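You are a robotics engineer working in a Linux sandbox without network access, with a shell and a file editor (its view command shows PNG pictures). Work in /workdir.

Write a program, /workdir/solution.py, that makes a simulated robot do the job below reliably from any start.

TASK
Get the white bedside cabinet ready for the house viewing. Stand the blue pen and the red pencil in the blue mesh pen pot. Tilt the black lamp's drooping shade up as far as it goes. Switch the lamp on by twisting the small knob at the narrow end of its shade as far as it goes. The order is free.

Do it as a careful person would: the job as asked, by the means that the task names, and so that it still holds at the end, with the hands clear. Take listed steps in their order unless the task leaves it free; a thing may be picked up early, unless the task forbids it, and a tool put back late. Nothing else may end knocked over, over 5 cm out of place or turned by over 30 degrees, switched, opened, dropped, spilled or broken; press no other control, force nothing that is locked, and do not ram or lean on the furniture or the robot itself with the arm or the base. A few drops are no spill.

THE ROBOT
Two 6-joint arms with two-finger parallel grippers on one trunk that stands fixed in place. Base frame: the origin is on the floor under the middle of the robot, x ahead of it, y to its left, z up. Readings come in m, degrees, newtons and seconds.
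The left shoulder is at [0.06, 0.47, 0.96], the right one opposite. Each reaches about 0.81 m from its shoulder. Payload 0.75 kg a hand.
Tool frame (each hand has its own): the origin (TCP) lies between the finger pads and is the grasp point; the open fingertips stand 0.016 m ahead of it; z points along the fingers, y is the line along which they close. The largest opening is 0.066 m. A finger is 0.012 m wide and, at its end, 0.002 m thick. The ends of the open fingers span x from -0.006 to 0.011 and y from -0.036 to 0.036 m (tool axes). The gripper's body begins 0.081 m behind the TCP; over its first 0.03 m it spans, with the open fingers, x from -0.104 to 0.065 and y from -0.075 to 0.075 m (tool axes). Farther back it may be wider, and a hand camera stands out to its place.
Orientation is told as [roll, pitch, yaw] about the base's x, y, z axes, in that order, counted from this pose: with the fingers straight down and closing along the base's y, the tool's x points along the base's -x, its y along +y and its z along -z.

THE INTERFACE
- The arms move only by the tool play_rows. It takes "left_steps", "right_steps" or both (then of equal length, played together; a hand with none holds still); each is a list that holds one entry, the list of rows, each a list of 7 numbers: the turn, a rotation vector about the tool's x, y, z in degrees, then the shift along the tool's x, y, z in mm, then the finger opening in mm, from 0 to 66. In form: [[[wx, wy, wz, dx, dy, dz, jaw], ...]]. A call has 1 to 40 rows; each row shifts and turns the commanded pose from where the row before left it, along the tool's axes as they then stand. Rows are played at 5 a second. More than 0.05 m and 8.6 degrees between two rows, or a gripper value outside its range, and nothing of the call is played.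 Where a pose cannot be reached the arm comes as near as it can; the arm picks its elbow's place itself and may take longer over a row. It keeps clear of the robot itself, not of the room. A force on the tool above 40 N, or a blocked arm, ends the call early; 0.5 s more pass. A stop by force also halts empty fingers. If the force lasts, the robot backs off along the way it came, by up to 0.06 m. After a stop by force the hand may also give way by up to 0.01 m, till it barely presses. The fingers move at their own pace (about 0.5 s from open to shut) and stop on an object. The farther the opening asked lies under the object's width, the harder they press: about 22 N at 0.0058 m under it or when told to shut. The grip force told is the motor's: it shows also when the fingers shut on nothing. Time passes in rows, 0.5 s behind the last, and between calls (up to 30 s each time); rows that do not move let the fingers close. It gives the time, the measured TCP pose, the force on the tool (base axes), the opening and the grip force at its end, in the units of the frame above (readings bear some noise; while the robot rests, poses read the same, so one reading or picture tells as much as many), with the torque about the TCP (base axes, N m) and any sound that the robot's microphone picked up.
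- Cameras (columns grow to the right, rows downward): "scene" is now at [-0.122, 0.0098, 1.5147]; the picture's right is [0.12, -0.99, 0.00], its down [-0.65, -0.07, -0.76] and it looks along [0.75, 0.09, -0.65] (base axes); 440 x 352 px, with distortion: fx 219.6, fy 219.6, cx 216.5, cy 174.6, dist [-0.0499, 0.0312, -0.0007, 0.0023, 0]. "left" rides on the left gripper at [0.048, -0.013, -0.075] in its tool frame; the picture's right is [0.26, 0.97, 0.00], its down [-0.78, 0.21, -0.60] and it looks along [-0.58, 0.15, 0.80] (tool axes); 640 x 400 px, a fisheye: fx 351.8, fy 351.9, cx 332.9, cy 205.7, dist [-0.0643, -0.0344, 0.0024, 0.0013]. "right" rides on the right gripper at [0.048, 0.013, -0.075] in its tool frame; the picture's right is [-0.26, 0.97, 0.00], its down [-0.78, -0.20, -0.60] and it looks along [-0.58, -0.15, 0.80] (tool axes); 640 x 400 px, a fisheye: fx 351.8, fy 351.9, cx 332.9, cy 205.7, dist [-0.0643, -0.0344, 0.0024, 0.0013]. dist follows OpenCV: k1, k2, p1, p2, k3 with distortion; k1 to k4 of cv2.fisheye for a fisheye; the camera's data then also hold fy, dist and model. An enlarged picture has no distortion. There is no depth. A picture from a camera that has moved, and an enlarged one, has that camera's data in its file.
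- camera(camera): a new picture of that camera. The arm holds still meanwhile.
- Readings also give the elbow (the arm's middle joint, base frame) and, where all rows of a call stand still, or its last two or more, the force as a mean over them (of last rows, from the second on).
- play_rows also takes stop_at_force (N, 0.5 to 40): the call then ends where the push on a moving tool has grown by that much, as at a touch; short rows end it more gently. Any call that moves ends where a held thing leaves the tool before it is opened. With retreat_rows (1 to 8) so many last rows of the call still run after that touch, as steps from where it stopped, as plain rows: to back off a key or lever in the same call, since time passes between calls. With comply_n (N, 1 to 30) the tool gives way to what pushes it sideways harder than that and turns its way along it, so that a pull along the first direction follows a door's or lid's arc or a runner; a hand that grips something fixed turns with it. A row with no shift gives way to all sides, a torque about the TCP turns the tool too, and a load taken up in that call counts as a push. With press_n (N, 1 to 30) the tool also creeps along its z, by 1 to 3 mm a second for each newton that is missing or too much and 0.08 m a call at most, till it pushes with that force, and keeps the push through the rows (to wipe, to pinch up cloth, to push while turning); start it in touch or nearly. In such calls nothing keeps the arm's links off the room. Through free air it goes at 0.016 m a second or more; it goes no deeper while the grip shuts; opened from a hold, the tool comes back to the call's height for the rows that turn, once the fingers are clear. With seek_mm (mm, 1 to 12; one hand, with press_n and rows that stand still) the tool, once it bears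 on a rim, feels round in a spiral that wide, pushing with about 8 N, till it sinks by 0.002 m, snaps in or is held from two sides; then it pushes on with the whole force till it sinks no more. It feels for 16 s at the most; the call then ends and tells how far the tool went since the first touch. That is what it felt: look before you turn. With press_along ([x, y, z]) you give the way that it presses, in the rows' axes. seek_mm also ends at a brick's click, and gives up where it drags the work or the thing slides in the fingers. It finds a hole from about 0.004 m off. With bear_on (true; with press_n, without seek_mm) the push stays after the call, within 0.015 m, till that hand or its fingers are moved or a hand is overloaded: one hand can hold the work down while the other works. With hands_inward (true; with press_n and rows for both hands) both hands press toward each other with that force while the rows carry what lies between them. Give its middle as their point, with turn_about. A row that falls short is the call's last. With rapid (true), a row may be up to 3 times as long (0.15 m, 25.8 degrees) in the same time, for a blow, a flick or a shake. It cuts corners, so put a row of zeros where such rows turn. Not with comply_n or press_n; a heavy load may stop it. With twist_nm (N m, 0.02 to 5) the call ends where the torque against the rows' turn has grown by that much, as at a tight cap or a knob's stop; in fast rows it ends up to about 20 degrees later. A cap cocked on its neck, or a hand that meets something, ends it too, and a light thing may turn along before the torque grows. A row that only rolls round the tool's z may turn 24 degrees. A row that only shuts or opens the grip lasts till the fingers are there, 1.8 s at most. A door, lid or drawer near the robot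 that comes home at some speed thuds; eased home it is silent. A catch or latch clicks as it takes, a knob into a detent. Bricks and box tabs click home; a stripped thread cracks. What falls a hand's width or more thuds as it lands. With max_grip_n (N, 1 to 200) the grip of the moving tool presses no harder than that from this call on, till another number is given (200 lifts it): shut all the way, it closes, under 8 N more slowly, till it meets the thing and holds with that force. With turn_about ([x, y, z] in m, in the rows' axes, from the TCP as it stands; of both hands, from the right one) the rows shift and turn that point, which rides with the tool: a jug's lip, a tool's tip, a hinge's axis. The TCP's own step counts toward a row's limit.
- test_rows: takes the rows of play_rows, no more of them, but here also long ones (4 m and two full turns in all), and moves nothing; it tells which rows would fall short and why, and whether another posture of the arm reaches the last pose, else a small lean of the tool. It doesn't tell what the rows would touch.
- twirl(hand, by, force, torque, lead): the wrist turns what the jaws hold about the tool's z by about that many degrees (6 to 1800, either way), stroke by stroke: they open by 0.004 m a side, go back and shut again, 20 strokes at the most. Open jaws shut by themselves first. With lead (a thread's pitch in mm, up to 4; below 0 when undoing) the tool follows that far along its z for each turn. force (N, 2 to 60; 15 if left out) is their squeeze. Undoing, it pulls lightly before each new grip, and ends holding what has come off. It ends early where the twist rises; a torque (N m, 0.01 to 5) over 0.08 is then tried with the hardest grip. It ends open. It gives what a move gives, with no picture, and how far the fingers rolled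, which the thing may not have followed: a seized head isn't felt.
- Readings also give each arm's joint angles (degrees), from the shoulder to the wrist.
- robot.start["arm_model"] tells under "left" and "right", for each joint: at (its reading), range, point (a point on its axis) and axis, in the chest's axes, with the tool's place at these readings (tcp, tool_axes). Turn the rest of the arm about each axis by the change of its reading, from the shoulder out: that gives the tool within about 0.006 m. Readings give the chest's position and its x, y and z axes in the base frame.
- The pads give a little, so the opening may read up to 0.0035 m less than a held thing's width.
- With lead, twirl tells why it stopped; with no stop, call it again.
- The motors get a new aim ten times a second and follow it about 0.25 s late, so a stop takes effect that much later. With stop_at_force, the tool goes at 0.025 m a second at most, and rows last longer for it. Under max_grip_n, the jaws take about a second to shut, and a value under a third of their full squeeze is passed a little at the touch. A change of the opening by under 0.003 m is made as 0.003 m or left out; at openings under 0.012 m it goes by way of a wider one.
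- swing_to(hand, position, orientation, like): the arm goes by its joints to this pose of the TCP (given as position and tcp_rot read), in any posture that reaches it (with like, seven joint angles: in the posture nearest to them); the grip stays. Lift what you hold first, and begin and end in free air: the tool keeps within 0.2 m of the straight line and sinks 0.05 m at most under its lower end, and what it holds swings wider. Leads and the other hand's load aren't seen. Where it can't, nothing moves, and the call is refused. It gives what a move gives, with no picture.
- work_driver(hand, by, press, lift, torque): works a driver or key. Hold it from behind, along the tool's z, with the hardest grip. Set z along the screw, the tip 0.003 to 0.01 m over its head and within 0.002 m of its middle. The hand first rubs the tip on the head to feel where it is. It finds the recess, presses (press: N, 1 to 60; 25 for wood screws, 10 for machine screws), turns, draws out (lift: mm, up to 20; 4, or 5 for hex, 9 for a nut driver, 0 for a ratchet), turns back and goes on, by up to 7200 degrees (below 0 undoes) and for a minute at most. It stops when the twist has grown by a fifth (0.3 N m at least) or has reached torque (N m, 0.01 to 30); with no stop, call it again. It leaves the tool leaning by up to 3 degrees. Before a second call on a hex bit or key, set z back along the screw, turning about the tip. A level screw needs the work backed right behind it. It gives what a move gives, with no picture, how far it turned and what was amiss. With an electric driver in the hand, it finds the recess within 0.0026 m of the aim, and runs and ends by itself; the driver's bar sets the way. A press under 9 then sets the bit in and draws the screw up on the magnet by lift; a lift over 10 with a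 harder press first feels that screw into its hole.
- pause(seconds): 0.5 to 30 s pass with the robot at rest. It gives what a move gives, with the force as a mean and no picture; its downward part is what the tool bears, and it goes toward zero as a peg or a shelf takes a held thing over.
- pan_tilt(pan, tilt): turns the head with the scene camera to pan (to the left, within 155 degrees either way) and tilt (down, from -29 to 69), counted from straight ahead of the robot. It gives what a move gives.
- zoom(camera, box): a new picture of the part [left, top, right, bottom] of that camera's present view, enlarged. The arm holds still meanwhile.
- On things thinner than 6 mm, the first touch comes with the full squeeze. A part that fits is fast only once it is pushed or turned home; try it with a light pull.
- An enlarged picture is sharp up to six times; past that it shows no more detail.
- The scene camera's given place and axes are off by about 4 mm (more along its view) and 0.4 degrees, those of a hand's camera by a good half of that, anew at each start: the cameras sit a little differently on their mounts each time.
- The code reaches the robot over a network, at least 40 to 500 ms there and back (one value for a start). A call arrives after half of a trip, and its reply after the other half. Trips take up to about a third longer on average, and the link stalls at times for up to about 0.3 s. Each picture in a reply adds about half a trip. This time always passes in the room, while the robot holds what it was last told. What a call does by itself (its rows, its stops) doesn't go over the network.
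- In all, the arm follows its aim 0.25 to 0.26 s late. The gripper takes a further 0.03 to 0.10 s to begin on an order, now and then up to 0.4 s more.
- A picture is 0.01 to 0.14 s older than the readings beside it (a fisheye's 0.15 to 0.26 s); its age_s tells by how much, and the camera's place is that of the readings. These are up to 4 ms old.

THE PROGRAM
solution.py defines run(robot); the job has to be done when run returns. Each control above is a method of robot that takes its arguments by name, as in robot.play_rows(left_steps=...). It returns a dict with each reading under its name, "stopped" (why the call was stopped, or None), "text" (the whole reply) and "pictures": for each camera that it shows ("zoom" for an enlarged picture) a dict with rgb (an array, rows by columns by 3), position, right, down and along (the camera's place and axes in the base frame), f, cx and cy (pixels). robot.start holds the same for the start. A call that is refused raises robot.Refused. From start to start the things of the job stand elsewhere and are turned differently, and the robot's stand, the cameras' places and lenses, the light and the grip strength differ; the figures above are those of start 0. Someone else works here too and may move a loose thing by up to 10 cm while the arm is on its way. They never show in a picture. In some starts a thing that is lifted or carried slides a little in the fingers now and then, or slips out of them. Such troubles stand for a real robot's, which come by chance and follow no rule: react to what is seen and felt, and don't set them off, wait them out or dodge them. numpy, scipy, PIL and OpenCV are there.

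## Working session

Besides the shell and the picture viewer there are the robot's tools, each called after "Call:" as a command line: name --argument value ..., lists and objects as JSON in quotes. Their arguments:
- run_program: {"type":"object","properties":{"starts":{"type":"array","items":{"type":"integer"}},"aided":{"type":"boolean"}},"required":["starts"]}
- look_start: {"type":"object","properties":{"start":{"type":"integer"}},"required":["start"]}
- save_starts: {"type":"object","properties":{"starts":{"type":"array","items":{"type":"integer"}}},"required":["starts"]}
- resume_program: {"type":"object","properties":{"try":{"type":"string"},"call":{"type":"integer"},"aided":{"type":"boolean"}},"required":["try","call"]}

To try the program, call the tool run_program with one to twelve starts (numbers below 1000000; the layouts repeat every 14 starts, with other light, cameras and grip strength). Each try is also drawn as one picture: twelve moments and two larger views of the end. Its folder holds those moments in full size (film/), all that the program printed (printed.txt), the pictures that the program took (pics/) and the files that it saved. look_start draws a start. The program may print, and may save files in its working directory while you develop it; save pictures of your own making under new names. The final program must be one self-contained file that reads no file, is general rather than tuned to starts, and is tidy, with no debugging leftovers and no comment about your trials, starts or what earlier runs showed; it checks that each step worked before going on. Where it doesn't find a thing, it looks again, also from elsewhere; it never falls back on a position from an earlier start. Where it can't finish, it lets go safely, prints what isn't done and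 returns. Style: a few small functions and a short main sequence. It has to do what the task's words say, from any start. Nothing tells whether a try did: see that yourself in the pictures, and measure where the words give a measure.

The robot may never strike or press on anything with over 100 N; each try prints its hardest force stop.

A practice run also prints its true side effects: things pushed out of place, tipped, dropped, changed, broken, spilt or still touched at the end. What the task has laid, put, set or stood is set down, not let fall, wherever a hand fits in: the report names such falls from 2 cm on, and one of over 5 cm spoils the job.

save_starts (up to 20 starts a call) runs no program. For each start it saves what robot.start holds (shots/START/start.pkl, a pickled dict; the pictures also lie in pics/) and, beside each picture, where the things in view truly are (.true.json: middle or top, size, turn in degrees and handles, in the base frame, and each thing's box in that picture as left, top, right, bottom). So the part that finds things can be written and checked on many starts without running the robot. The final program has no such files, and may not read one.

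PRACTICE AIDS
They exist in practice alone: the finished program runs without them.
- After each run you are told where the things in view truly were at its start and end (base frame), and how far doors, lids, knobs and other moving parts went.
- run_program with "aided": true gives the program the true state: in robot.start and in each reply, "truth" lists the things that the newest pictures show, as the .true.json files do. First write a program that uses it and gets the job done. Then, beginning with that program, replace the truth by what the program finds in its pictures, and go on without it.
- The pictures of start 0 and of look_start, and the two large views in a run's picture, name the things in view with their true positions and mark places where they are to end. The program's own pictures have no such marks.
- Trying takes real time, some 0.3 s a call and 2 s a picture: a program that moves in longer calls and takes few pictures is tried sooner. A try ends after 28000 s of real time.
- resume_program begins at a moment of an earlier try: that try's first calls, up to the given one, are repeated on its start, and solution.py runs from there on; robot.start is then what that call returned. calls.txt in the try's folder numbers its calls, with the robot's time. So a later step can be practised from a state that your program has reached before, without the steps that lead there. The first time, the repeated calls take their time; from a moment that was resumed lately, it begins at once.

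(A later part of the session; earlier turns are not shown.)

```bash
cd /workdir/dev; sed -n 330,620p sol.py
```

```text
        drop = np.clip(np.nan_to_num(image[:-4] - image[4:]), -0.15, 0.15).mean(1)
        depth = round(DEPTH / 0.002)
        self.wall = self.GRID[np.argmax(drop[depth:] - drop[:-depth]) + depth + 2, 0, 0] + 0.02

    def lamp_in(self, view):
        foot = self.spot(self.close_up(view, self.MIDDLE, 0.3), Lamp)[0] - [0.012, 0, 0.004]
        pic, askew = self.close_up(view, foot + [0, 0.04, 0.2], 0.23), 0.3 if view is self.head else 3
        guesses = [Lamp(foot, turn(Z, yaw), tilt) for yaw in (-90, -60, -120) for tilt in (40, 80)]
        for guess in [self.lamp] * (self.lamp is not None) + guesses:
            lamp, share = fit(pic, guess, [12, 12, 3, askew, askew, 15, 15], guess)
            if share > 0.7:
                return lamp

    def pot_in(self, view):
        pot = Pot(self.spot(self.close_up(view, self.MIDDLE, 0.3), Pot)[0] - 0.004 * Z)
        askew = 0.3 if view is self.head else 3
        pot, share = fit(self.close_up(view, pot.at(0, 0, 0.05), 0.12), pot, [15, 15, 2, askew, askew, 0, 0], pot)
        return pot if share > 0.5 else None

    def stick_in(self, kind, view):
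        """The pen or the pencil as it lies on the cabinet."""
        pic = self.close_up(view, self.MIDDLE, 0.3)
        heights = np.linspace(0, Pot.HEIGHT, 8)[:, None, None, None] / (pic["position"][2] - TOP)
        sight_lines = self.GRID + heights * (pic["position"] - self.GRID)
        pot = self.pot if view is self.head else self.pot_in(view) or self.pot
        behind_pot = np.linalg.norm((sight_lines - pot.origin)[..., :2], axis=-1).min(0) < Pot.RADIUS + 0.008
        place, along = self.spot(pic, kind, behind_pot)
        pic, stick = self.close_up(view, place, 0.12), kind(place, frame(along, Z))
        stick, share = fit(pic, stick, [1, 4, 8, 4, 0.3, 0, 0], stick)
        beyond = sample(toned(pic, brightness), project(pic, np.array([stick.at(0, 0, z) for z in (-0.058, 0.058)])))
        if beyond[0] < beyond[1]:                                   # the pen's black grip is next to its tip
            stick = kind(stick.origin, stick.axes @ DOWN)
        return stick if share > 0.45 else None

    def survey(self):
        """With the arms out of the way, see where the lamp and the pot stand."""
        self.left.park()
        self.right.park()
        self.find_wall()
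        self.lamp = self.find(Lamp)
        self.pot = self.find(Pot)

    def obstacles(self, mover):
        """Points on the lamp, the pot and the other arm, to look up by nearness."""
        other = self.right if mover is self.left else self.left
        centres, radii = other.balls(other.position[None], other.axes[None])
        return cKDTree(np.vstack([centres[0] + radii[:, None] * way for way in (X, Y, Z, -X, -Y, -Z)]
                                 + [thing.skin()[0, ::7] for thing in (self.lamp, self.pot) if thing]))


# ---------------------------------------------------------------- moving

class Arm:
    """Joints are counted as: turn of the shoulder, slope of the upper arm, bend of the elbow and
    three angles of the wrist. The wrist always stays bent the same way, so it never flips."""
    UPPER, FORE, HAND = 0.306, 0.3, 0.2
    EASY = np.array([(-140, -30, 45, -150, 30, -150), (140, 72, 135, 150, 110, 150)])
    LIMITS = np.array([(-170, -80, 22, -170, 12, -170), (170, 80, 155, 170, 122, 170)])
    BODY = np.array([(0, 55, -95, 24), (0, -55, -95, 24), (0, 0, -100, 32), (46, 0, -95, 26), (-50, 0, -110, 25),
                     (-88, 0, -115, 28), (0, 0, -150, 38)]) / 1000      # balls: centre and radius
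    FINGER = np.array([(0, 3, 10, 6), (0, 6, -15, 10), (0, 10, -50, 17)]) / 1000
    FINGER_HULL = np.array([*itertools.product((-7, 12), (-1.5, 5), [17.5]),
                            *itertools.product((-14, 20), (-1, 44), (-45, -65))]) / 1000

    def __init__(self, room, hand):
        self.robot, self.room, self.hand, self.side = room.robot, room, hand, 1 if hand == "left" else -1
        self.shoulder, self.home = np.array([(0.06, 0.47 * self.side, 0.96), (0.26, 0.42 * self.side, 1.13)])
        self.jaw, self.load, self.slip, self.clicks = 66, np.empty((0, 4)), np.zeros(3), 0
        self.read(self.robot.start)
        self.aim = self.position, self.axes
        self.camera = lens(self.robot.start["pictures"][hand]).carried(Thing(*self.aim), BASE)

    def read(self, reply):
        self.position, self.opening = np.array(reply[self.hand + "_position"]), reply[self.hand + "_opening"]
        self.axes = Rotation.from_euler("xyz", reply[self.hand + "_tcp_rot"], degrees=True).as_matrix() @ DOWN
        self.posture = reply[self.hand + "_joint angles"]
        self.clicks += "click" in str(reply.get("heard"))
        return reply

    def joints(self, positions, axes):
        reach = positions - self.HAND * axes[:, :, 2] - self.shoulder
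        cosine = ((reach ** 2).sum(1) - self.UPPER ** 2 - self.FORE ** 2) / (2 * self.UPPER * self.FORE)
        bend = np.arccos(np.clip(cosine, -1, 1))
        swing = np.arctan2(reach[:, 1], reach[:, 0])
        slope = (np.arctan2(np.hypot(reach[:, 0], reach[:, 1]), reach[:, 2])
                 - np.arctan2(self.FORE * np.sin(bend), self.UPPER + self.FORE * np.cos(bend)))
        forearm = Rotation.from_euler("ZY", np.column_stack([swing, slope + bend]))
        wrist = (forearm.inv() * Rotation.from_matrix(axes)).as_euler("ZYZ")
        return np.degrees(np.column_stack([swing, slope, bend, wrist]))

    def balls(self, positions, axes):
        """Centres and radii of balls that cover hand, load and forearm in each pose."""
        finger = self.FINGER + [0, self.jaw / 2000, 0, 0]
        hand = np.vstack([finger, finger * [1, -1, 1, 1], self.BODY, self.load])
        upper = Rotation.from_euler("ZY", self.joints(positions, axes)[:, :2], degrees=True).apply(self.UPPER * Z)
        forearm = np.linspace(positions - self.HAND * axes[:, :, 2], self.shoulder + upper, 6, axis=1)
        centres = np.concatenate([positions[:, None] + hand[:, :3] @ axes.swapaxes(1, 2), forearm], axis=1)
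        return centres, np.append(hand[:, 3], [0.042] * 6)

    def rate(self, positions, axes, floor=TOP):
        """For each course of poses: how awkward it is, and for each pose the least gap that it leaves
        and by how many degrees it is out of reach."""
        shape, positions, axes = positions.shape[:2], positions.reshape(-1, 3), axes.reshape(-1, 3, 3)
        centres, radii = self.balls(positions, axes)
        x, y, z = np.moveaxis(centres, -1, 0)
        gaps = np.min([self.room.obstacles(self).query(centres, distance_upper_bound=0.12)[0], z - floor,
                       self.room.wall - x,
                       np.maximum(self.room.wall - 0.05 - x, y + 0.28),                 # window frame
                       np.maximum(x - 0.175, z - 0.833),                                # the robot's own deck
                       np.maximum(np.hypot(x - 0.06, np.abs(y) - 0.47) - 0.07, z - 1)], axis=0) - radii
        joints = self.joints(positions, axes)
        strain = np.abs(joints - np.clip(joints, *self.EASY)) / np.abs(self.LIMITS - self.EASY).min(0)
        excess = np.abs(joints - np.clip(joints, *self.LIMITS)).max(1)
        cost = ((np.maximum(0.05 - gaps, 0) / 0.025) ** 4).sum(1) + (strain ** 2).sum(1) + 300 * excess
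        return cost.reshape(shape).mean(1), gaps.min(1).reshape(shape), excess.reshape(shape)

    def choose(self, options, course, dislike=lambda *option: 0, floor=TOP):
        """The option whose course of poses suits the arm best."""
        options = list(options)
        courses = [course(*option) for option in options]
        cost, _, excess = self.rate(*(np.array([[pose[i] for pose in c] for c in courses]) for i in (0, 1)), floor)
        best = np.argmin(cost + [dislike(*option) for option in options])
        require(excess[best].max() < 2, f"it is out of the {self.hand} arm's reach")
        return options[best]

    def play(self, rows, **how):
        for first in range(0, len(rows), 40):
            steps = [[[float(value) for value in row] for row in rows[first:first + 40]]]
            reply = self.read(self.robot.play_rows(**{self.hand + "_steps": steps}, **how))
            if reply["stopped"] or "press_n" in how:
                self.aim = self.position, self.axes
            require(not reply["stopped"], reply["stopped"])
        return reply

    def follow(self, poses, step, **how):
        """Straight from pose to pose."""
        rows = []
        for position, axes in poses:
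            (before, held), self.aim = self.aim, (position, axes)
            spin = Rotation.from_matrix(held.T @ axes).as_rotvec(degrees=True)
            count = int(max(np.linalg.norm(position - before) / step, np.linalg.norm(spin) / 7)) + 1
            shift = (position - before) * 1000 / count
            rows += [[*spin / count, *shift @ held @ turn(spin, i / count), self.jaw] for i in range(count)]
        return self.play(rows, **how)

    def move(self, position, axes, within=0.0015):
        """Straight to a pose, aiming beyond it as far as the soft joints stop short of it."""
        lead, twist = np.zeros(3), np.zeros(3)
        for _ in range(6):
            self.follow([(position + lead, turn(twist, 1) @ axes)], step=0.01)
            if np.linalg.norm(position - self.position) < within:
                return
            lead = np.clip(lead + position - self.position, -0.014, [0.014, 0.014, 0.026])
            twist = np.clip(twist + Rotation.from_matrix(axes @ self.axes.T).as_rotvec(degrees=True), -3, 3)
        require(np.linalg.norm(position - self.position) < 0.015, f"the {self.hand} hand did not get there")

    def travel(self, position, axes):
        """To a pose through free air, bending the way round whatever is near it."""
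        ends = self.joints(np.array([self.position, position]), np.array([self.axes, axes]))
        count = int(max(np.linalg.norm(position - self.position) / 0.02, np.ptp(ends, axis=0).max() / 6)) + 4
        joints, line = np.linspace(*ends, count), np.linspace(self.position, position, count)
        turns = (Rotation.from_euler("ZY", np.column_stack([joints[:, 0], joints[:, 1] + joints[:, 2]]), degrees=True)
                 * Rotation.from_euler("ZYZ", joints[:, 3:], degrees=True)).as_matrix()
        waves = np.sin(np.outer(np.linspace(0, np.pi, count), [1, 2, 3])) / [1, 2, 3]
        tries = np.zeros((1, 3, 3))
        for scatter in (0.1, 0.07, 0.05, 0.03, 0.02, 0.01):
            tries = np.vstack([tries, RANDOM.choice(tries, 100) + RANDOM.normal(0, scatter, (100, 3, 3))])
            cost, gaps, excess = self.rate(line + waves @ tries, np.tile(turns, (len(tries), 1, 1, 1)))
            best = np.argsort(cost + 30 * (tries ** 2).sum((1, 2)))[:5]
            tries, gaps, excess = tries[best], gaps[best[0]], excess[best[0]]
        require(gaps.min() > min(gaps[0], gaps[-1], 0.03) - 0.012 and excess.max() < excess[0] + 3,
                f"the {self.hand} hand has no free way")
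        self.follow(zip((line + waves @ tries[0])[1:], turns[1:]), step=0.03)
        self.move(position, axes, within=0.006)

    def grip(self, jaw, force=200):
        self.jaw = jaw
        self.play([[0, 0, 0, 0, 0, 0, jaw]], max_grip_n=force)

    def press_down(self, force, seconds, **how):
        rows = [[0, 0, 0, 0, 0, 0, self.jaw]] * round(5 * seconds)
        self.play(rows, press_n=force, press_along=(-Z @ self.axes).tolist(), **how)

    def relax(self):
        """Aim at the very pose that the hand is in; after a press, the aim lies somewhere beyond it."""
        orientation = Rotation.from_matrix(self.axes @ DOWN).as_euler("xyz", degrees=True)
        self.aim = self.position, self.axes
        self.read(self.robot.swing_to(hand=self.hand, position=self.position.tolist(),
                                      orientation=orientation.tolist(), like=self.posture))

    def back_off(self, distance):
        self.move(self.position - distance * self.axes[:, 2], self.axes, within=0.01)

    def parked(self):
        return np.linalg.norm(self.position - self.home) < 0.02

    def park(self):
        if not self.parked():
            self.travel(self.home, DOWN)

    def look_at(self, target, places):
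        """Bring the camera to one of the places, with the target upright between the open fingers."""
        def pose(place, roll):
            eye = Thing(np.array(place), frame(target - place, np.cross(target - place, Z)) @ turn(Z, roll))
            return BASE.carried(self.camera, eye)[:2]

        self.grip(66)
        self.travel(*pose(*self.choose(itertools.product(places, (0, 180)), lambda *style: [pose(*style)])))

    def picture(self, calibrate=False):
        pic = self.robot.camera(camera=self.hand)["pictures"][self.hand]
        if calibrate:
            self.slip = camera_slip(pic, Thing(self.position, self.axes))
            print("   SLIP", self.slip * 1000)
        hulls = [(self.FINGER_HULL + Y * self.opening / 2) * [1, side, 1] for side in (1, -1)]
        return dict(pic, camera=self.hand, position=pic["position"] + self.axes @ self.slip,
                    fingers=[self.position + hull @ self.axes.T for hull in hulls])

    def sight(self, thing, spread, calibrate=False):
        """The thing as this hand's camera has it, which takes in the errors of the arm's readings."""
        seen, share = fit(self.picture(calibrate), thing, spread, Thing(self.position))
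        require(share > 0.5, f"the {self.hand} hand does not see the {type(thing).__name__.lower()} where it was")
        return seen


# ---------------------------------------------------------------- the lamp

ROUGH = np.array([14, 14, 12, 3.5, 3.5, 3.5, 0.5])      # how far a hand may be from where it is read


def stem_pose(lamp, back, yaw, pitch):
    axes = lamp.axes @ turn(Z, yaw) @ turn(Y, -pitch) @ frame(-X, -Z)
    return lamp.at(0.03, 0, 0.145) - back * axes[:, 2], axes


def lifting_pose(lamp, tilt, gap, back, yaw, pitch):
    """The fingers under the shade, at a gap from it."""
    shade = lamp._replace(tilt=tilt).shade()
    axes = lamp.axes @ turn(Y, (tilt - 90) / 2) @ turn(Z, yaw) @ turn(X, -pitch) @ frame(Y, -Z)
    return shade.at(0.059 + gap, 0, -0.12) - back * axes[:, 2], axes


def hold_stem(arm, lamp):
    arm.grip(66)
    style = arm.choose(itertools.product((-5, -15, -25, -35), (15, 23, 30)),
                       lambda *style: [stem_pose(lamp, back, *style) for back in (0.09, 0)],
                       lambda yaw, pitch: (yaw / 15) ** 2)
    arm.travel(*stem_pose(lamp, 0.09, *style))
    seen = arm.sight(lamp, ROUGH)
    arm.move(*stem_pose(seen, 0.035, *style))
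    seen = arm.sight(seen, ROUGH / 3)
    arm.move(*stem_pose(seen, 0, *style))
    arm.grip(0)
    require(0.005 < arm.opening < 0.016, "the lamp's stem is not in the fingers")
    arm.press_down(10, 2, bear_on=True)


def push_shade_up(arm, lamp):
    arm.grip(66)
    style = arm.choose(itertools.product((0, -10, -20, -30), (0, 10, 20)),
                       lambda *style: [lifting_pose(lamp, lamp.tilt, 0.035, back, *style) for back in (0.11, 0)]
                       + [lifting_pose(lamp, Lamp.RAISED, 0, 0, *style)])
    arm.travel(*lifting_pose(lamp, lamp.tilt, 0.035, 0.11, *style))
    seen = arm.sight(lamp, ROUGH)
    arm.grip(0)
    arm.move(*lifting_pose(seen, lamp.tilt, 0.025, 0.08, *style), within=0.004)
    arm.move(*lifting_pose(seen, lamp.tilt, 0.025, 0, *style), within=0.004)
    arm.follow([lifting_pose(seen, tilt, 0, 0, *style) for tilt in np.linspace(lamp.tilt, Lamp.RAISED, 9)], 0.006)
    arm.move(*lifting_pose(seen, Lamp.RAISED + 5, 0, 0, *style), within=0.009)
    arm.move(*lifting_pose(seen, Lamp.RAISED, 0.025, 0, *style), within=0.008)
    arm.move(*lifting_pose(seen, Lamp.RAISED, 0.025, 0.11, *style), within=0.02)


def shade_is_up(room):
    return room.lamp.tilt > Lamp.RAISED - 3


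def raise_shade(room):
    """The hinge is stiff and the lamp light, so one hand holds the stem while the other pushes."""
    hold_stem(room.right, room.lamp)
    push_shade_up(room.left, room.lamp)
    room.lamp = room.lamp._replace(tilt=Lamp.RAISED)
    room.right.relax()
    room.right.grip(66)
    room.right.back_off(0.09)


def knob_pose(lamp, back, aside):
    shade = lamp.shade()
    axes = shade.axes @ turn(Z, -45) @ frame(-Z, X)
    return shade.at(0.001, 0, 0.023 + back) + aside * axes[:, 0], axes
```

```bash
cd /workdir/dev; sed -n 620,1000p sol.py; cat hook.py; cat build.sh; cat ed.py; cat lg.py; cat fits.py; cat mont.py
```

```text
    return shade.at(0.001, 0, 0.023 + back) + aside * axes[:, 0], axes


def twist_knob(arm, lamp):
    """One stroke of 60 degrees, with a grip so light that it slips at the knob's stop."""
    arm.move(*knob_pose(lamp, 0, 0))
    arm.grip(0, 12)
    require(0.006 < arm.opening < 0.013, "the knob is not in the fingers")
    arm.follow([(arm.aim[0], arm.aim[1] @ turn(Z, -60))], 0.01)
    require(arm.opening > 0.006, "the knob slid out of the fingers")
    arm.relax()
    arm.grip(24)


def switch_on(room):
    """The switch clicks half way, and two more strokes take it well up to its stop."""
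    arm = room.right
    arm.grip(66)
    arm.travel(*knob_pose(room.lamp, 0.06, 0.07))
    seen = arm.sight(room.lamp, ROUGH)
    arm.move(*knob_pose(seen, 0.03, 0.04), within=0.004)
    seen = arm.sight(seen, ROUGH / 3)
    arm.move(*knob_pose(seen, 0.015, 0))
    seen = arm.sight(seen, ROUGH / 4)
    arm.grip(24)
    for _ in range(3):
        twist_knob(arm, seen)
    arm.back_off(0.06)
    room.twisted = True


def lamp_is_on(room):
    if not room.twisted:
        return False
    mouth = room.lamp.shade().at(0, 0, -0.12)
    room.left.look_at(mouth, itertools.product((0.28, 0.34), (0.32, 0.38), (1.05, 1.12)))
    pic = room.left.picture()
    return True


# ---------------------------------------------------------------- pen and pencil

def grasp_pose(stick, back, way, slope, lean):
    """Fingertips round the stick near one end, sloping toward the other, which lies along way * z."""
    along = way * stick.axes[:, 2]
    axes = turn(along, lean) @ frame(-Z + along * along[2], -along) @ turn(Y, slope - 90)
    return stick.at(0, 0, stick.ENDS[way < 0] + way * stick.HOLD) - (0.012 + back) * axes[:, 2], axes


def touch_down(arm, stick, style):
    """Straddle the stick and lower the fingertips onto the cabinet; that tells its height, too."""
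    position, axes = grasp_pose(stick, 0, *style)
    arm.move(position + 0.012 * Z, axes, within=0.003)
    arm.press_down(3, 2)
    print("   TOUCH", type(stick).__name__, style, ((arm.position - position) * 1000).round(1))
    return arm.sight(stick._replace(origin=stick.origin + (arm.position[2] - position[2]) * Z), [8, 8, 1, 2, 2, 2, 0])


def pick_up(arm, stick):
    """Returns the stick's pose in the tool's axes."""
    arm.grip(66)
    style = arm.choose(itertools.product((1, -1), (48, 55, 62, 69, 76), (0, -8, 8, -16, 16, -24, 24)),
                       lambda *style: [grasp_pose(stick, back, *style) for back in (0.07, 0.035, 0)],
                       lambda way, slope, lean: ((slope - 65) / 12) ** 2 + (lean / 7) ** 2, floor=TOP - 0.035)
    arm.travel(*grasp_pose(stick, 0.1, *style))
    seen = arm.sight(stick._replace(origin=stick.origin + 0.005 * Z), [16, 16, 0, 2, 2, 4, 0])
    arm.move(*grasp_pose(seen, 0.04, *style), within=0.004)
    seen = arm.sight(seen, [8, 8, 0, 2, 2, 2, 0])
    arm.grip(36)
    for _ in range(3):
        seen = touch_down(arm, seen, style)
        miss = np.abs((grasp_pose(seen, 0, *style)[0] - arm.position) @ arm.axes)
        print("   MISS", (miss * 1000).round(1))
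        if miss[0] < 0.006 and miss[1] < 0.004:
            break
    held = seen.carried(Thing(arm.position, arm.axes), BASE)
    arm.grip(0)
    arm.relax()
    require(0.003 < arm.opening < 0.015, "the fingers closed on nothing")
    held = held._replace(origin=held.origin * [1, 0, 1], axes=frame(held.axes[:, 2] * [1, 0, 1], Y))
    arm.load = np.array([[*held.at(0, 0, z), 0.008] for z in np.linspace(*held.ENDS, 7)])
    arm.source = arm.aim
    arm.back_off(0.07)
    return held


def lower_end(held):
    """The free end of a stick in the tool's axes, with z pointing out of it."""
    near, far = sorted((held.at(0, 0, z) for z in held.ENDS), key=np.linalg.norm)
    return Thing(far, frame(far - near, Z))


def potting_pose(pot, held, height, yaw):
    """The stick's lower end at a height over the pot's floor. Each stick has its own side of the pot,
    and leans away from the hand as it goes in."""
    axes = turn(Z, yaw) @ turn(Y, np.interp(height, [0, Pot.HEIGHT], [15, 5])) @ frame(-Z, X)
    middle = pot.origin + 0.05 * Z + held.SIDE * axes[:, 1]
    return BASE.carried(lower_end(held), Thing(middle + (height - 0.05) * axes[:, 2] / axes[2, 2], axes))[:2]


def side_view(room):
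    """A picture of the pot from the right hand, with the camera's place corrected by the pot."""
    pic = room.close_up(room.right.picture(), room.pot.at(0, 0, 0.12), 0.19)
    seen, share = fit(pic, room.pot, ROUGH, Thing(room.right.position))
    require(share > 0.5, "the right hand does not see the pot")
    eye = lens(pic).carried(seen, room.pot)
    return dict(pic, position=eye.origin, fingers=[], **dict(zip(("right", "down", "along"), eye.axes.T)))


def locate_held(room, held):
    """Where the stick really is, from two sides; again in the tool's axes."""
    hand = Thing(room.left.position, room.left.axes)
    stick = held.carried(BASE, hand)
    front, side = room.close_up(room.head, stick.origin, 0.14), side_view(room)
    for pic, shift, spin in ((front, 16, 12), (side, 14, 8), (front, 4, 2)):
        about = Thing(stick.origin, frame(stick.origin - pic["position"], Z))
        stick, share = fit(pic, stick, [shift, shift, 0, 0, 0, spin, 0], about)
        require(share > 0.35, "it is not seen in the hand")
    print("   STICK", stick.at(0, 0, np.mean(stick.ENDS)), stick.axes[:, 2])
    return stick.carried(hand, BASE)


def hang_over_pot(room, held):
    """Bring the stick's lower end just above the pot, until both cameras show it there."""
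    arm, pot = room.left, None
    for _ in range(6):
        if pot is None or np.linalg.norm(room.pot.origin - pot.origin) > 0.02:
            pot = room.pot
            yaw, = arm.choose(itertools.product(range(-150, 1, 15)),
                              lambda yaw: [potting_pose(pot, held, height, yaw) for height in (0.15, 0.12, 0)],
                              lambda yaw: ((yaw + 90) / 40) ** 2, floor=TOP - 0.04)
            arm.travel(*potting_pose(pot, held, 0.145, yaw))
        else:
            arm.move(*potting_pose(room.pot, held, 0.115, yaw), within=0.004)
        room.pot = room.pot_in(room.head) or room.pot
        held = locate_held(room, held)
        miss = potting_pose(room.pot, held, 0.115, yaw)[0] - arm.position
        if np.linalg.norm(miss) < 0.012:
            return held, yaw
    raise Failed("it does not come to hang over the pot")


def set_down(arm):
    """Lower what the hand holds until it is borne, and leave it there."""
    arm.press_down(2, 2.4)
    arm.room.close_up(arm.room.head, arm.room.pot.at(0, 0, 0.08), 0.12)
    arm.relax()
    arm.grip(30)
    arm.load = np.empty((0, 4))
    arm.move(arm.position + 0.04 * Z - 0.05 * arm.axes[:, 2], arm.axes, within=0.02)


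def put_in_pot(kind, room):
    stick = room.find(kind)
    room.right.look_at(room.pot.at(0, 0, 0.12), itertools.product((0.24, 0.28), (-0.24, -0.18), (0.92, 0.97)))
    held, yaw = hang_over_pot(room, pick_up(room.left, stick))
    for height in (0.105, 0.06, 0.015):
        room.left.move(*potting_pose(room.pot, held, height, yaw), within=0.005)
    print("   FLOOR at", potting_pose(room.pot, held, 0, yaw)[0])
    set_down(room.left)
    room.potted.add(kind)


def is_in_pot(kind, room):
    if kind in room.potted:
        side_view(room) if room.right.position[2] < 1.05 else None
    return kind in room.potted


# ---------------------------------------------------------------- the job

def let_go(arm):
    """After a mishap: lay a held stick back where it came from, open the hand and draw it back."""
    troubles = Failed, arm.robot.Refused
    with suppress(*troubles):
        arm.grip(arm.jaw)
        if len(arm.load) and arm.opening > 0.003:
            with suppress(*troubles):
                arm.travel(arm.source[0] - 0.07 * arm.source[1][:, 2], arm.source[1])
                arm.move(arm.source[0] + 0.015 * Z, arm.source[1], within=0.005)
            set_down(arm)
    arm.load = np.empty((0, 4))
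    if not arm.parked():
        for step in (arm.relax, partial(arm.grip, 66), partial(arm.back_off, 0.06)):
            with suppress(*troubles):
                step()


def accomplish(room, name, is_done, do):
    """Look, act and look again, until the step is seen to be done."""
    for tries_left in range(4, -1, -1):
        try:
            room.survey()
            if is_done(room):
                return True
            if tries_left:
                do(room)
        except (Failed, room.robot.Refused) as trouble:
            print(f"{name}: {trouble}")
            let_go(room.left)
            let_go(room.right)
    return False


def run(robot):
    room = Room(robot)
    steps = [("raising the shade", shade_is_up, raise_shade),
             ("standing the pen in the pot", partial(is_in_pot, Pen), partial(put_in_pot, Pen)),
             ("standing the pencil in the pot", partial(is_in_pot, Pencil), partial(put_in_pot, Pencil)),
             ("switching the lamp on", lamp_is_on, switch_on)]
    for _ in range(2):                      # a later step may have undone an earlier one
        undone = [step[0] for step in steps if not accomplish(room, *step)]
    for arm in (room.left, room.right):
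        with suppress(Failed, robot.Refused):
            arm.park()
    print("Not done: " + ", ".join(undone) if undone else "All done.")

# ------------------------------------------------ development logging (not part of the final program)
import os, sys, time, pickle
np.set_printoptions(precision=4, suppress=True, linewidth=200)
import builtins
_log=open('log.txt','w'); _now=[0.]
def print(*a,**k):
    builtins.print(*a,file=_log,flush=True)
    if not str(a[0]).startswith((' ',)) and not str(a[0])[:1].isdigit(): builtins.print('%.0f'%_now[0],*[str(x)[:140] for x in a],flush=True)
_n=[0]; MOM=[0]; TRUTH={}
def _overlay(pic,ls):
    im=pic['rgb'][:,:,::-1].copy()
    for l,col in zip(ls,[(0,255,0),(0,200,255)]):
        s=l.skin()
        for u,v in project(pic,s[0,outline(pic,s,.004)]):
            if abs(u)<3000 and abs(v)<3000: cv2.circle(im,(int(u+.5),int(v+.5)),1 if col[1]==255 else 0,col,-1)
    return im
_fit=fit
def fit(pic,guess,spread,centre):
    t,s=_fit(pic,guess,spread,centre); _n[0]+=1
    print('  FIT %02d %s share %.2f'%(_n[0],type(t).__name__,s),'at',t.origin,'moved mm',((t.origin-guess.origin)*1000).round(1),'rot',Rotation.from_matrix(t.axes@guess.axes.T).as_rotvec(degrees=True).round(1),
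          *(['tilt %.1f'%(t.tilt-62.2),'cap moved',((t.shade().origin-guess.shade().origin)*1000).round(1)] if isinstance(t,Lamp) else ['z',t.axes[:,2].round(3)]))
    pickle.dump(dict(pic=pic,kind=type(guess).__name__,guess=tuple(guess),spread=spread,about=tuple(centre),result=tuple(t),share=s),open('fit%02d.pkl'%_n[0],'wb'))
    cv2.imwrite('fit%02d.png'%_n[0],_overlay(pic,[t,guess])); return t,s
_read=Arm.read
def _rd(self,r):
    _read(self,r); _now[0]=r['time']; h=self.hand; f=sys._getframe(1); names=[]
    while f and len(names)<5 and f.f_code.co_name!='run':
        if f.f_code.co_name not in('play','follow'): names.append(f.f_code.co_name+':%d'%f.f_lineno)
        f=f.f_back
    print('%5.1f'%r['time'],h[0],'<'.join(names[:2]),self.position,*(['lag',((self.aim[0]-self.position)*1000).round(1),Rotation.from_matrix(self.aim[1]@self.axes.T).as_rotvec(degrees=True).round(1)] if hasattr(self,'aim') else []),'F',r[h+'_wrist_force'],'o',r[h+'_opening'],'q',[round(q) for i,q in enumerate(r[h+'_joint angles']) if i!=2],(r.get('stopped') or '')[:150],r.get('heard') or '',*(['M',r[h+'_moment']] if MOM[0] else []))
    _truth(r); return r
def _truth(r):
    for t in r.get('truth',[]):
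        v=(t['centre'],t.get('now'),t.get('yaw'),t.get('tilt'))
        if TRUTH.get(t['name'])!=v and not any(w in t['name'] for w in ('cord','book','door')): print('     T',t['name'],*v)
        TRUTH[t['name']]=v
Arm.read=_rd
_cu=Room.close_up
def _close(self,*a):
    class P:
        def zoom(_,**k):
            r=rb.zoom(**k); _truth(r); return r
    rb=self.robot; self.robot=P()
    try: return _cu(self,*a)
    finally: self.robot=rb
Room.close_up=_close
_choose=Arm.choose
def _ch(self,options,course,*a,**k):
    o=_choose(self,options,course,*a,**k); c=course(*o); P=np.array([p[0] for p in c]);A=np.array([p[1] for p in c])
    cost,g,_=self.rate(P[None],A[None],k.get('floor',TOP)); print('  CHOOSE',o,'cost %.1f'%cost[0],'gaps',g[0].round(3),'joints',self.joints(P,A).round().astype(int).tolist()); return o
Arm.choose=_ch
_req=require
def require(c,why):
    if not c: print('  FAILED:',why)
    _req(c,why)
def resumed_room(robot):
    st=dict(robot.pause(seconds=.5)); st['pictures']={c:robot.camera(camera=c)['pictures'][c] for c in ('scene','left','right')}
    robot.start=st; room=Room(robot); room.survey(); return room
def snap(name,pic):
    cv2.imwrite(name+'.png',pic['rgb'][:,:,::-1]); pickle.dump(pic,open(name+'.pkl','wb'))
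#!/bin/bash
cat /workdir/dev/sol.py /workdir/dev/hook.py $1 > /workdir/solution.py
class Ed:
    def __init__(s,f='/workdir/dev/sol.py'): s.f=f; s.s=open(f).read()
    def rep(s,a,b):
        assert s.s.count(a)>=1,a
        s.s=s.s.replace(a,b)
    def between(s,a,b,new):
        i=s.s.index(a); j=s.s.index(b,i) if b else len(s.s); s.s=s.s[:i]+new+s.s[j:]
    def save(s): open(s.f,'w').write(s.s)
#!/usr/bin/env python3
# lg.py RUN t0 t1 : compact log between robot times
import sys,re
run,t0,t1=sys.argv[1],float(sys.argv[2]),float(sys.argv[3]); pat=sys.argv[4] if len(sys.argv)>4 else None
t=0; out=[]
for l in open(f'/workdir/runs/{run}/log.txt'):
    m=re.match(r'\s*(\d+\.\d) [lr] ',l)
    if m: t=float(m.group(1))
    if not t0<=t<=t1: continue
    l=re.sub(r'\s+',' ',l.strip()).replace(' None','').replace('[ ','[').replace(' ]',']').replace(', ',' ')
    l=re.sub(r':\d+','',l); l=re.sub(r'(lag \[[^]]*\]) \[[^]]*\]',r'\1',l); l=l.replace('; the commanded pose is now the measured one','')
    if pat and not re.search(pat,l): continue
    if l.startswith('T ') and out: out[-1]+=' |'+l[1:].replace('lamp shade','sh').replace('lamp switch','sw').replace('desk lamp','L')
    else: out.append(l[:170])
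print('\n'.join(out))
import sol,pickle,glob,numpy as np
from sol import *
np.set_printoptions(precision=3,suppress=True,linewidth=200)
def load(f):
    d=pickle.load(open(f,'rb')); K=getattr(sol,d['kind'])
    d['guess']=K(*d['guess']); d['result']=K(*d['result']); d['about']=Thing(*d['about']); return d
def handpose(pic,hand):
    s=1 if hand=='right' else -1
    C=np.column_stack([[-.26*s,.97,0],[-.78,-.205*s,-.6],[-.58,-.15*s,.8]]); U,_,V=np.linalg.svd(C); C=U@V
    A=np.column_stack([pic['right'],pic['down'],pic['along']])@C.T
    return Thing(pic['position']-A@[.048,.013*s,-.075],A)
def hand_of(d):
    return min(('left','right'),key=lambda h:np.linalg.norm(handpose(d['pic'],h).origin-np.mean([f[:4].mean(0) for f in d['pic']['fingers']],0)))
def overlay(pic,ls):
    im=pic['rgb'][:,:,::-1].copy()
    for l,col in zip(ls,[(0,255,0),(0,200,255)]):
        s=l.skin()
        for u,v in project(pic,s[0,outline(pic,s,.004)]):
            if abs(u)<3000 and abs(v)<3000: cv2.circle(im,(int(u+.5),int(v+.5)),1 if col[1]==255 else 0,col,-1)
    return im
import sys,cv2,numpy as np,glob
def mont(files,out='/workdir/tmp/a.png',cols=3,w=600,label=True):
    ims=[]
    for f in files:
        im=cv2.imread(f) if isinstance(f,str) else f
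        s=w/im.shape[1]; im=cv2.resize(im,None,fx=s,fy=s,interpolation=cv2.INTER_AREA if s<1 else cv2.INTER_CUBIC)
        if label and isinstance(f,str): cv2.putText(im,'/'.join(f.split('/')[-3:]).replace('/pics/',' ')[:-4],(4,14),0,0.45,(0,255,255),1)
        ims.append(im)
    rows=[]
    for i in range(0,len(ims),cols):
        r=ims[i:i+cols]; H=max(x.shape[0] for x in r)
        r=np.hstack([np.pad(x,((0,H-x.shape[0]),(0,0),(0,0))) for x in r])
        rows.append(r)
    W=max(r.shape[1] for r in rows)
    cv2.imwrite(out,np.vstack([np.pad(r,((0,0),(0,W-r.shape[1]),(0,0))) for r in rows]))
if __name__=='__main__':
    mont(sys.argv[3:],cols=int(sys.argv[1]),w=int(sys.argv[2]))
```

```bash
cd /workdir/dev; ls /workdir/runs | tail -20; python3 lg.py 017_start5 0 140 | cut -c1-190 | head -90
```

```text
007_start5
008_start5
009_start5
010_start5
011_start5
012_start2
012_start5
013_start11
013_start2
013_start5
013_start9
014_start5
015_start5
016_start0
016_start3
016_start5
017_start0
017_start3
017_start5
018_start3
0.0 l __init__<__init__ [0.3034 0.1831 1.1457] F [-0.3 -0.9 -0.4] o 0.066 q [50 7 65 0 109 50] | pen [0.34 0.121 0.725] 119.0 0 | pen pot [0.408 0.267 0.769] 179.0 0 | pencil [0.557 0.085 0.
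0.0 r __init__<__init__ [0.2733 -0.0982 1.1454] F [-0.5 0.8 0.6] o 0.066 q [60 20 46 0 115 60]
4.0 l travel<park [0.2625 0.4205 1.1287] lag [-2.5 -0.5 1.3] F [11.2 -4.3 8.7] o 0.066 q [14 -27 102 0 105 14]
5.2 l move<travel [0.2617 0.421 1.1285] lag [-1.7 -1. 1.5] F [9.9 -3.3 8.8] o 0.066 q [13 -27 103 0 105 13]
10.2 r travel<park [0.2624 -0.4192 1.1284] lag [-2.4 -0.8 1.6] F [11.2 3.2 7.5] o 0.066 q [14 -27 102 1 104 14]
11.3 r move<travel [0.262 -0.4201 1.1284] lag [-2. 0.1 1.6] F [9.7 2.7 6.9] o 0.066 q [13 -27 103 1 104 13]
FIT 01 Lamp share 0.99 at [0.4617 -0.0986 0.7138] moved mm [9.7 -0.6 -6.2] rot [-0.2 0.6 7.9] tilt -27.9 cap moved [6.6 4.1 -6.5]
FIT 02 Pot share 0.97 at [0.4053 0.263 0.7196] moved mm [-0.7 -1. -0.4] rot [-0.2 -0. 0.] z [-0. 0.004 1.]
18.9 r grip<hold_stem [0.261 -0.4207 1.1278] lag [-1. 0.7 2.2] F [8.0 3.4 5.3] o 0.066 q [13 -27 103 1 104 13]
CHOOSE (-15 23) cost 1.8 gaps [0.032 0.026] joints [[12 38 101 88 61 -134] [23 47 93 96 54 -135]]
25.9 r travel<hold_stem [0.4567 -0.2083 0.902] lag [0.9 -1.4 -7.5] F [2.4 -0.5 5.5] o 0.066 q [12 26 112 87 61 -134]
27.1 r move<travel [0.4566 -0.2083 0.9007] lag [1. -1.4 -6.2] F [1.0 -1.0 5.3] o 0.066 q [12 26 112 88 61 -134]
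28.3 r move<travel [0.4571 -0.2085 0.8951] lag [1.4 -2.5 -6.8] F [-1.0 -1.2 5.3] o 0.066 q [12 27 112 88 61 -134]
FIT 03 Lamp share 0.84 at [0.4467 -0.1059 0.7012] moved mm [-15. -7.4 -12.5] rot [-5.7 -1.2 1.] tilt -28.0 cap moved [-23. 25.4 -19.2]
33.2 r move<hold_stem [0.4432 -0.1514 0.8689] lag [2.9 0.6 -3.5] F [-11.8 -7.4 5.9] o 0.066 q [22 29 111 91 51 -134]
34.4 r move<hold_stem [0.4447 -0.1495 0.8662] lag [4.3 -0.7 -4.2] F [-11.9 -6.6 6.0] o 0.066 q [22 30 110 91 50 -134]
35.6 r move<hold_stem [0.4463 -0.1489 0.8647] lag [4. -2.7 -3.5] F [-12.0 -5.0 4.9] o 0.066 q [22 30 110 91 50 -134]
36.8 r move<hold_stem [0.4461 -0.1507 0.8633] lag [4. -2.8 -1.3] F [-9.9 -2.6 3.4] o 0.066 q [22 30 110 90 50 -133]
38.0 r move<hold_stem [0.4472 -0.1512 0.8643] lag [2.9 -2.4 -0.2] F [-6.1 -0.6 2.9] o 0.066 q [22 30 110 90 50 -134]
39.1 r move<hold_stem [0.4482 -0.1502 0.8663] lag [0.8 -3. -1.] F [1.6 1.6 2.6] o 0.066 q [22 30 110 91 50 -134]
FIT 04 Lamp share 0.74 at [0.4491 -0.1044 0.7073] moved mm [2.4 1.6 6.1] rot [0.4 -0.7 -0.4] tilt -28.0 cap moved [-1.1 -0.6 6.5]
43.1 r move<hold_stem [0.447 -0.1187 0.8586] lag [3.1 -1.2 -4.] F [-12.3 -7.2 5.4] o 0.066 q [26 32 107 95 48 -135]
44.3 r move<hold_stem [0.4487 -0.1182 0.8552] lag [4.5 -2.8 -4.6] F [-13.2 -6.7 5.9] o 0.066 q [26 33 107 94 48 -135]
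45.5 r move<hold_stem [0.4515 -0.1192 0.8534] lag [3.1 -3.5 -3.5] F [-4.2 -1.8 4.3] o 0.066 q [26 33 106 95 47 -135]
46.7 r move<hold_stem [0.4528 -0.119 0.854] lag [0.4 -4.3 -2.9] F [4.0 3.6 2.2] o 0.066 q [26 33 106 95 47 -135]
48.0 r move<hold_stem [0.4506 -0.1203 0.854] lag [-0.1 -3.9 -2.3] F [5.6 4.5 1.9] o 0.066 q [26 33 107 95 48 -136]
49.6 r grip<hold_stem [0.4494 -0.1202 0.8535] lag [1.1 -4. -1.8] F [3.0 2.3 0.4] o 0.0095 q [26 33 107 95 48 -136] | sh [0.446 -0.002 0.986] -28.0 | sw [0.454 -0.054 1.063] 0.0 | L [0.461 -0
52.6 r press_down<hold_stem [0.4496 -0.1185 0.8518] lag [0.9 -5.7 -0.1] F [-11.6 -6.8 14.2] o 0.0085 q [26 34 107 97 49 -139] | sh [0.447 -0.002 0.986] -28.1 | sw [0.455 -0.053 1.063] 0.0 | 
53.9 l grip<push_shade_up [0.2592 0.4217 1.1281] lag [0.8 -1.7 1.9] F [2.4 -0.2 1.0] o 0.066 q [13 -27 103 1 104 13]
CHOOSE (-10 10) cost 25.4 gaps [0.042 0.003 -0.001] joints [[-80 62 66 96 75 -155] [-69 71 49 100 64 -149] [-66 43 79 94 62 -117]]
62.2 l travel<push_shade_up [0.3492 -0.0465 0.9063] lag [0. -2.7 -2.2] F [-5.0 19.4 6.2] o 0.066 q [80 50 77 -95 75 155] | sh [0.447 -0.002 0.986] -28.2
63.4 l move<travel [0.3497 -0.0474 0.9064] lag [-0.5 -1.8 -2.3] F [-4.6 17.6 6.1] o 0.066 q [80 50 77 -96 75 155]
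FIT 05 Lamp share 0.97 at [0.4461 -0.1008 0.7146] moved mm [-15.5 -2.3 0.8] rot [-2.5 3.6 -0.5] tilt -27.5 cap moved [5.8 12.2 -2.2]
67.8 l grip<push_shade_up [0.35 -0.0487 0.9067] lag [-0.8 -0.5 -2.6] F [-2.7 10.7 5.3] o 0.0 q [80 50 77 -96 74 155] | sh [0.447 -0.002 0.986] -28.3 | sw [0.456 -0.053 1.063] 0.0
69.4 l move<push_shade_up [0.375 -0.0358 0.892] lag [0.1 -1. 18.2] F [3.4 -20.4 -9.2] o 0.0 q [76 49 80 -96 69 158]
70.9 l move<push_shade_up [0.3759 -0.0366 0.9093] lag [-0.8 -1.2 19.1] F [4.3 -15.7 -9.1] o 0.0 q [76 47 80 -96 69 157]
73.7 l move<push_shade_up [0.4525 -0.0448 0.8997] lag [1.3 -0.8 -0.8] F [-10.4 20.1 5.2] o 0.0 q [68 54 68 -98 62 153] | sh [0.448 -0.001 0.986] -28.4 | sw [0.456 -0.052 1.063] 0.0
80.5 l push_shade_up<raise_shade [0.4476 0.0522 0.9539] lag [0.2 -0.6 26.9] F [5.5 -12.0 -12.1] o 0.0 q [65 32 93 -91 59 119] | sh [0.459 0.002 1.039] 23.2 | sw [0.468 -0.09 1.045] 0.0 | L [
81.7 l move<push_shade_up [0.4476 0.055 0.9594] lag [0.6 -1.3 29.7] F [1.6 -0.3 -14.2] o 0.0 q [64 31 93 -90 59 115] | sh [0.46 0.001 1.042] 26.1 | sw [0.468 -0.091 1.043] 0.0
83.2 l move<push_shade_up [0.4479 0.0547 0.9806] lag [0.8 -2.2 34.5] F [-1.1 1.1 -15.5] o 0.0 q [64 29 92 -90 59 114] | sh [0.461 -0.004 1.051] 35.0 | sw [0.469 -0.095 1.037] 0.0 | L [0.468 
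85.5 l move<push_shade_up [0.4465 0.0512 0.9629] lag [-1. 2.3 -6.9] F [3.0 -2.9 5.9] o 0.0 q [65 32 93 -94 59 122] | sh [0.461 0.001 1.047] 35.0 | sw [0.467 -0.091 1.035] 0.0 | L [0.468 -0.0
88.9 l move<push_shade_up [0.3412 0.0561 0.9718] lag [-1.9 2.2 12.1] F [5.6 -17.0 -7.1] o 0.0 q [78 25 103 -87 70 123] | sh [0.462 0.001 1.047] 34.9
90.2 r relax<raise_shade [0.4529 -0.1167 0.851] lag [-3.3 -1.8 0.8] F [12.4 7.7 1.5] o 0.0082 q [26 35 106 98 49 -140] | sh [0.461 0.001 1.047] 34.9
92.2 r grip<raise_shade [0.4486 -0.1185 0.8469] lag [1. 0. 4.9] F [3.7 1.0 0.7] o 0.066 q [26 35 107 97 49 -139] | sw [0.467 -0.091 1.036] 0.0
95.1 r move<back_off [0.4372 -0.1982 0.8701] lag [1.4 0.3 18.] F [12.6 5.0 -9.5] o 0.066 q [15 26 116 88 55 -138]
96.5 r move<back_off [0.4384 -0.1986 0.8873] lag [1.5 1. 18.7] F [14.2 4.4 -7.7] o 0.066 q [15 24 116 87 55 -137]
102.8 l travel<park [0.2625 0.4196 1.1281] lag [-2.5 0.4 1.9] F [7.9 -3.0 3.5] o 0.0 q [14 -27 103 0 104 14]
104.1 l move<travel [0.2623 0.4201 1.1282] lag [-2.3 -0.1 1.8] F [8.2 -3.6 3.2] o 0.0 q [13 -27 103 1 104 13]
111.2 r travel<park [0.2626 -0.4192 1.1208] lag [-2.6 -0.8 9.2] F [1.7 0.3 -8.9] o 0.066 q [14 -26 104 0 104 14]
112.5 r move<travel [0.2626 -0.4193 1.1217] lag [-2.6 -0.7 8.3] F [3.8 0.4 -8.3] o 0.066 q [14 -26 103 0 104 14]
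113.7 r move<travel [0.2604 -0.4205 1.1293] lag [-3. -0.2 9.] F [1.9 2.2 -9.1] o 0.066 q [14 -27 103 0 105 14]
FIT 06 Lamp share 0.89 at [0.4709 -0.0976 0.7114] moved mm [9.3 1. -2.4] rot [0.3 0.2 -5.4] tilt 33.7 cap moved [11.9 -0.3 -1.6]
FIT 07 Pot share 0.96 at [0.4053 0.263 0.7195] moved mm [-0.7 -1. -0.5] rot [-0.2 -0. 0.] z [-0. 0.004 1.]
FIT 08 Lamp share 0.91 at [0.4717 -0.0977 0.7101] moved mm [0.8 -0.1 -1.3] rot [0. 0.1 -0.2] tilt 33.5 cap moved [1.4 -0.3 -1.2]
FIT 09 Pot share 0.97 at [0.4053 0.263 0.7196] moved mm [-0.7 -1. -0.4] rot [-0.2 -0. 0.] z [-0. 0.004 1.]
FIT 10 Pen share 1.00 at [0.3481 0.098 0.7234] moved mm [0.1 0. -0.6] rot [0.1 0.1 -0.4] z [-0.495 0.869 0.002]
129.8 r grip<look_at [0.26 -0.4205 1.1326] lag [-2.6 -0.2 5.7] F [3.9 0.7 -2.1] o 0.066 q [14 -27 102 0 105 14]
CHOOSE ((0.28 -0.24 0.97) 180) cost 0.0 gaps [0.09] joints [[42 6 117 45 30 -83]]
135.5 r travel<look_at [0.2998 -0.1594 0.9416] lag [0.9 2.6 1.2] F [-2.0 -2.8 5.1] o 0.066 q [42 -5 129 44 30 -82]
136.7 r move<travel [0.2999 -0.1592 0.9411] lag [0.8 2.4 1.7] F [-2.0 -3.5 5.4] o 0.066 q [42 -5 129 44 30 -82]
138.2 l grip<pick_up [0.2603 0.4205 1.129] lag [-0.3 -0.5 1.] F [2.6 -2.0 1.6] o 0.066 q [13 -27 103 1 104 13]
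CHOOSE (-1 76 0) cost 1.6 gaps [0.044 0.034 0.018] joints [[-49 29 111 -6 27 16] [-49 36 109 -7 22 17] [-50 42 107 -9 17 19]]
```

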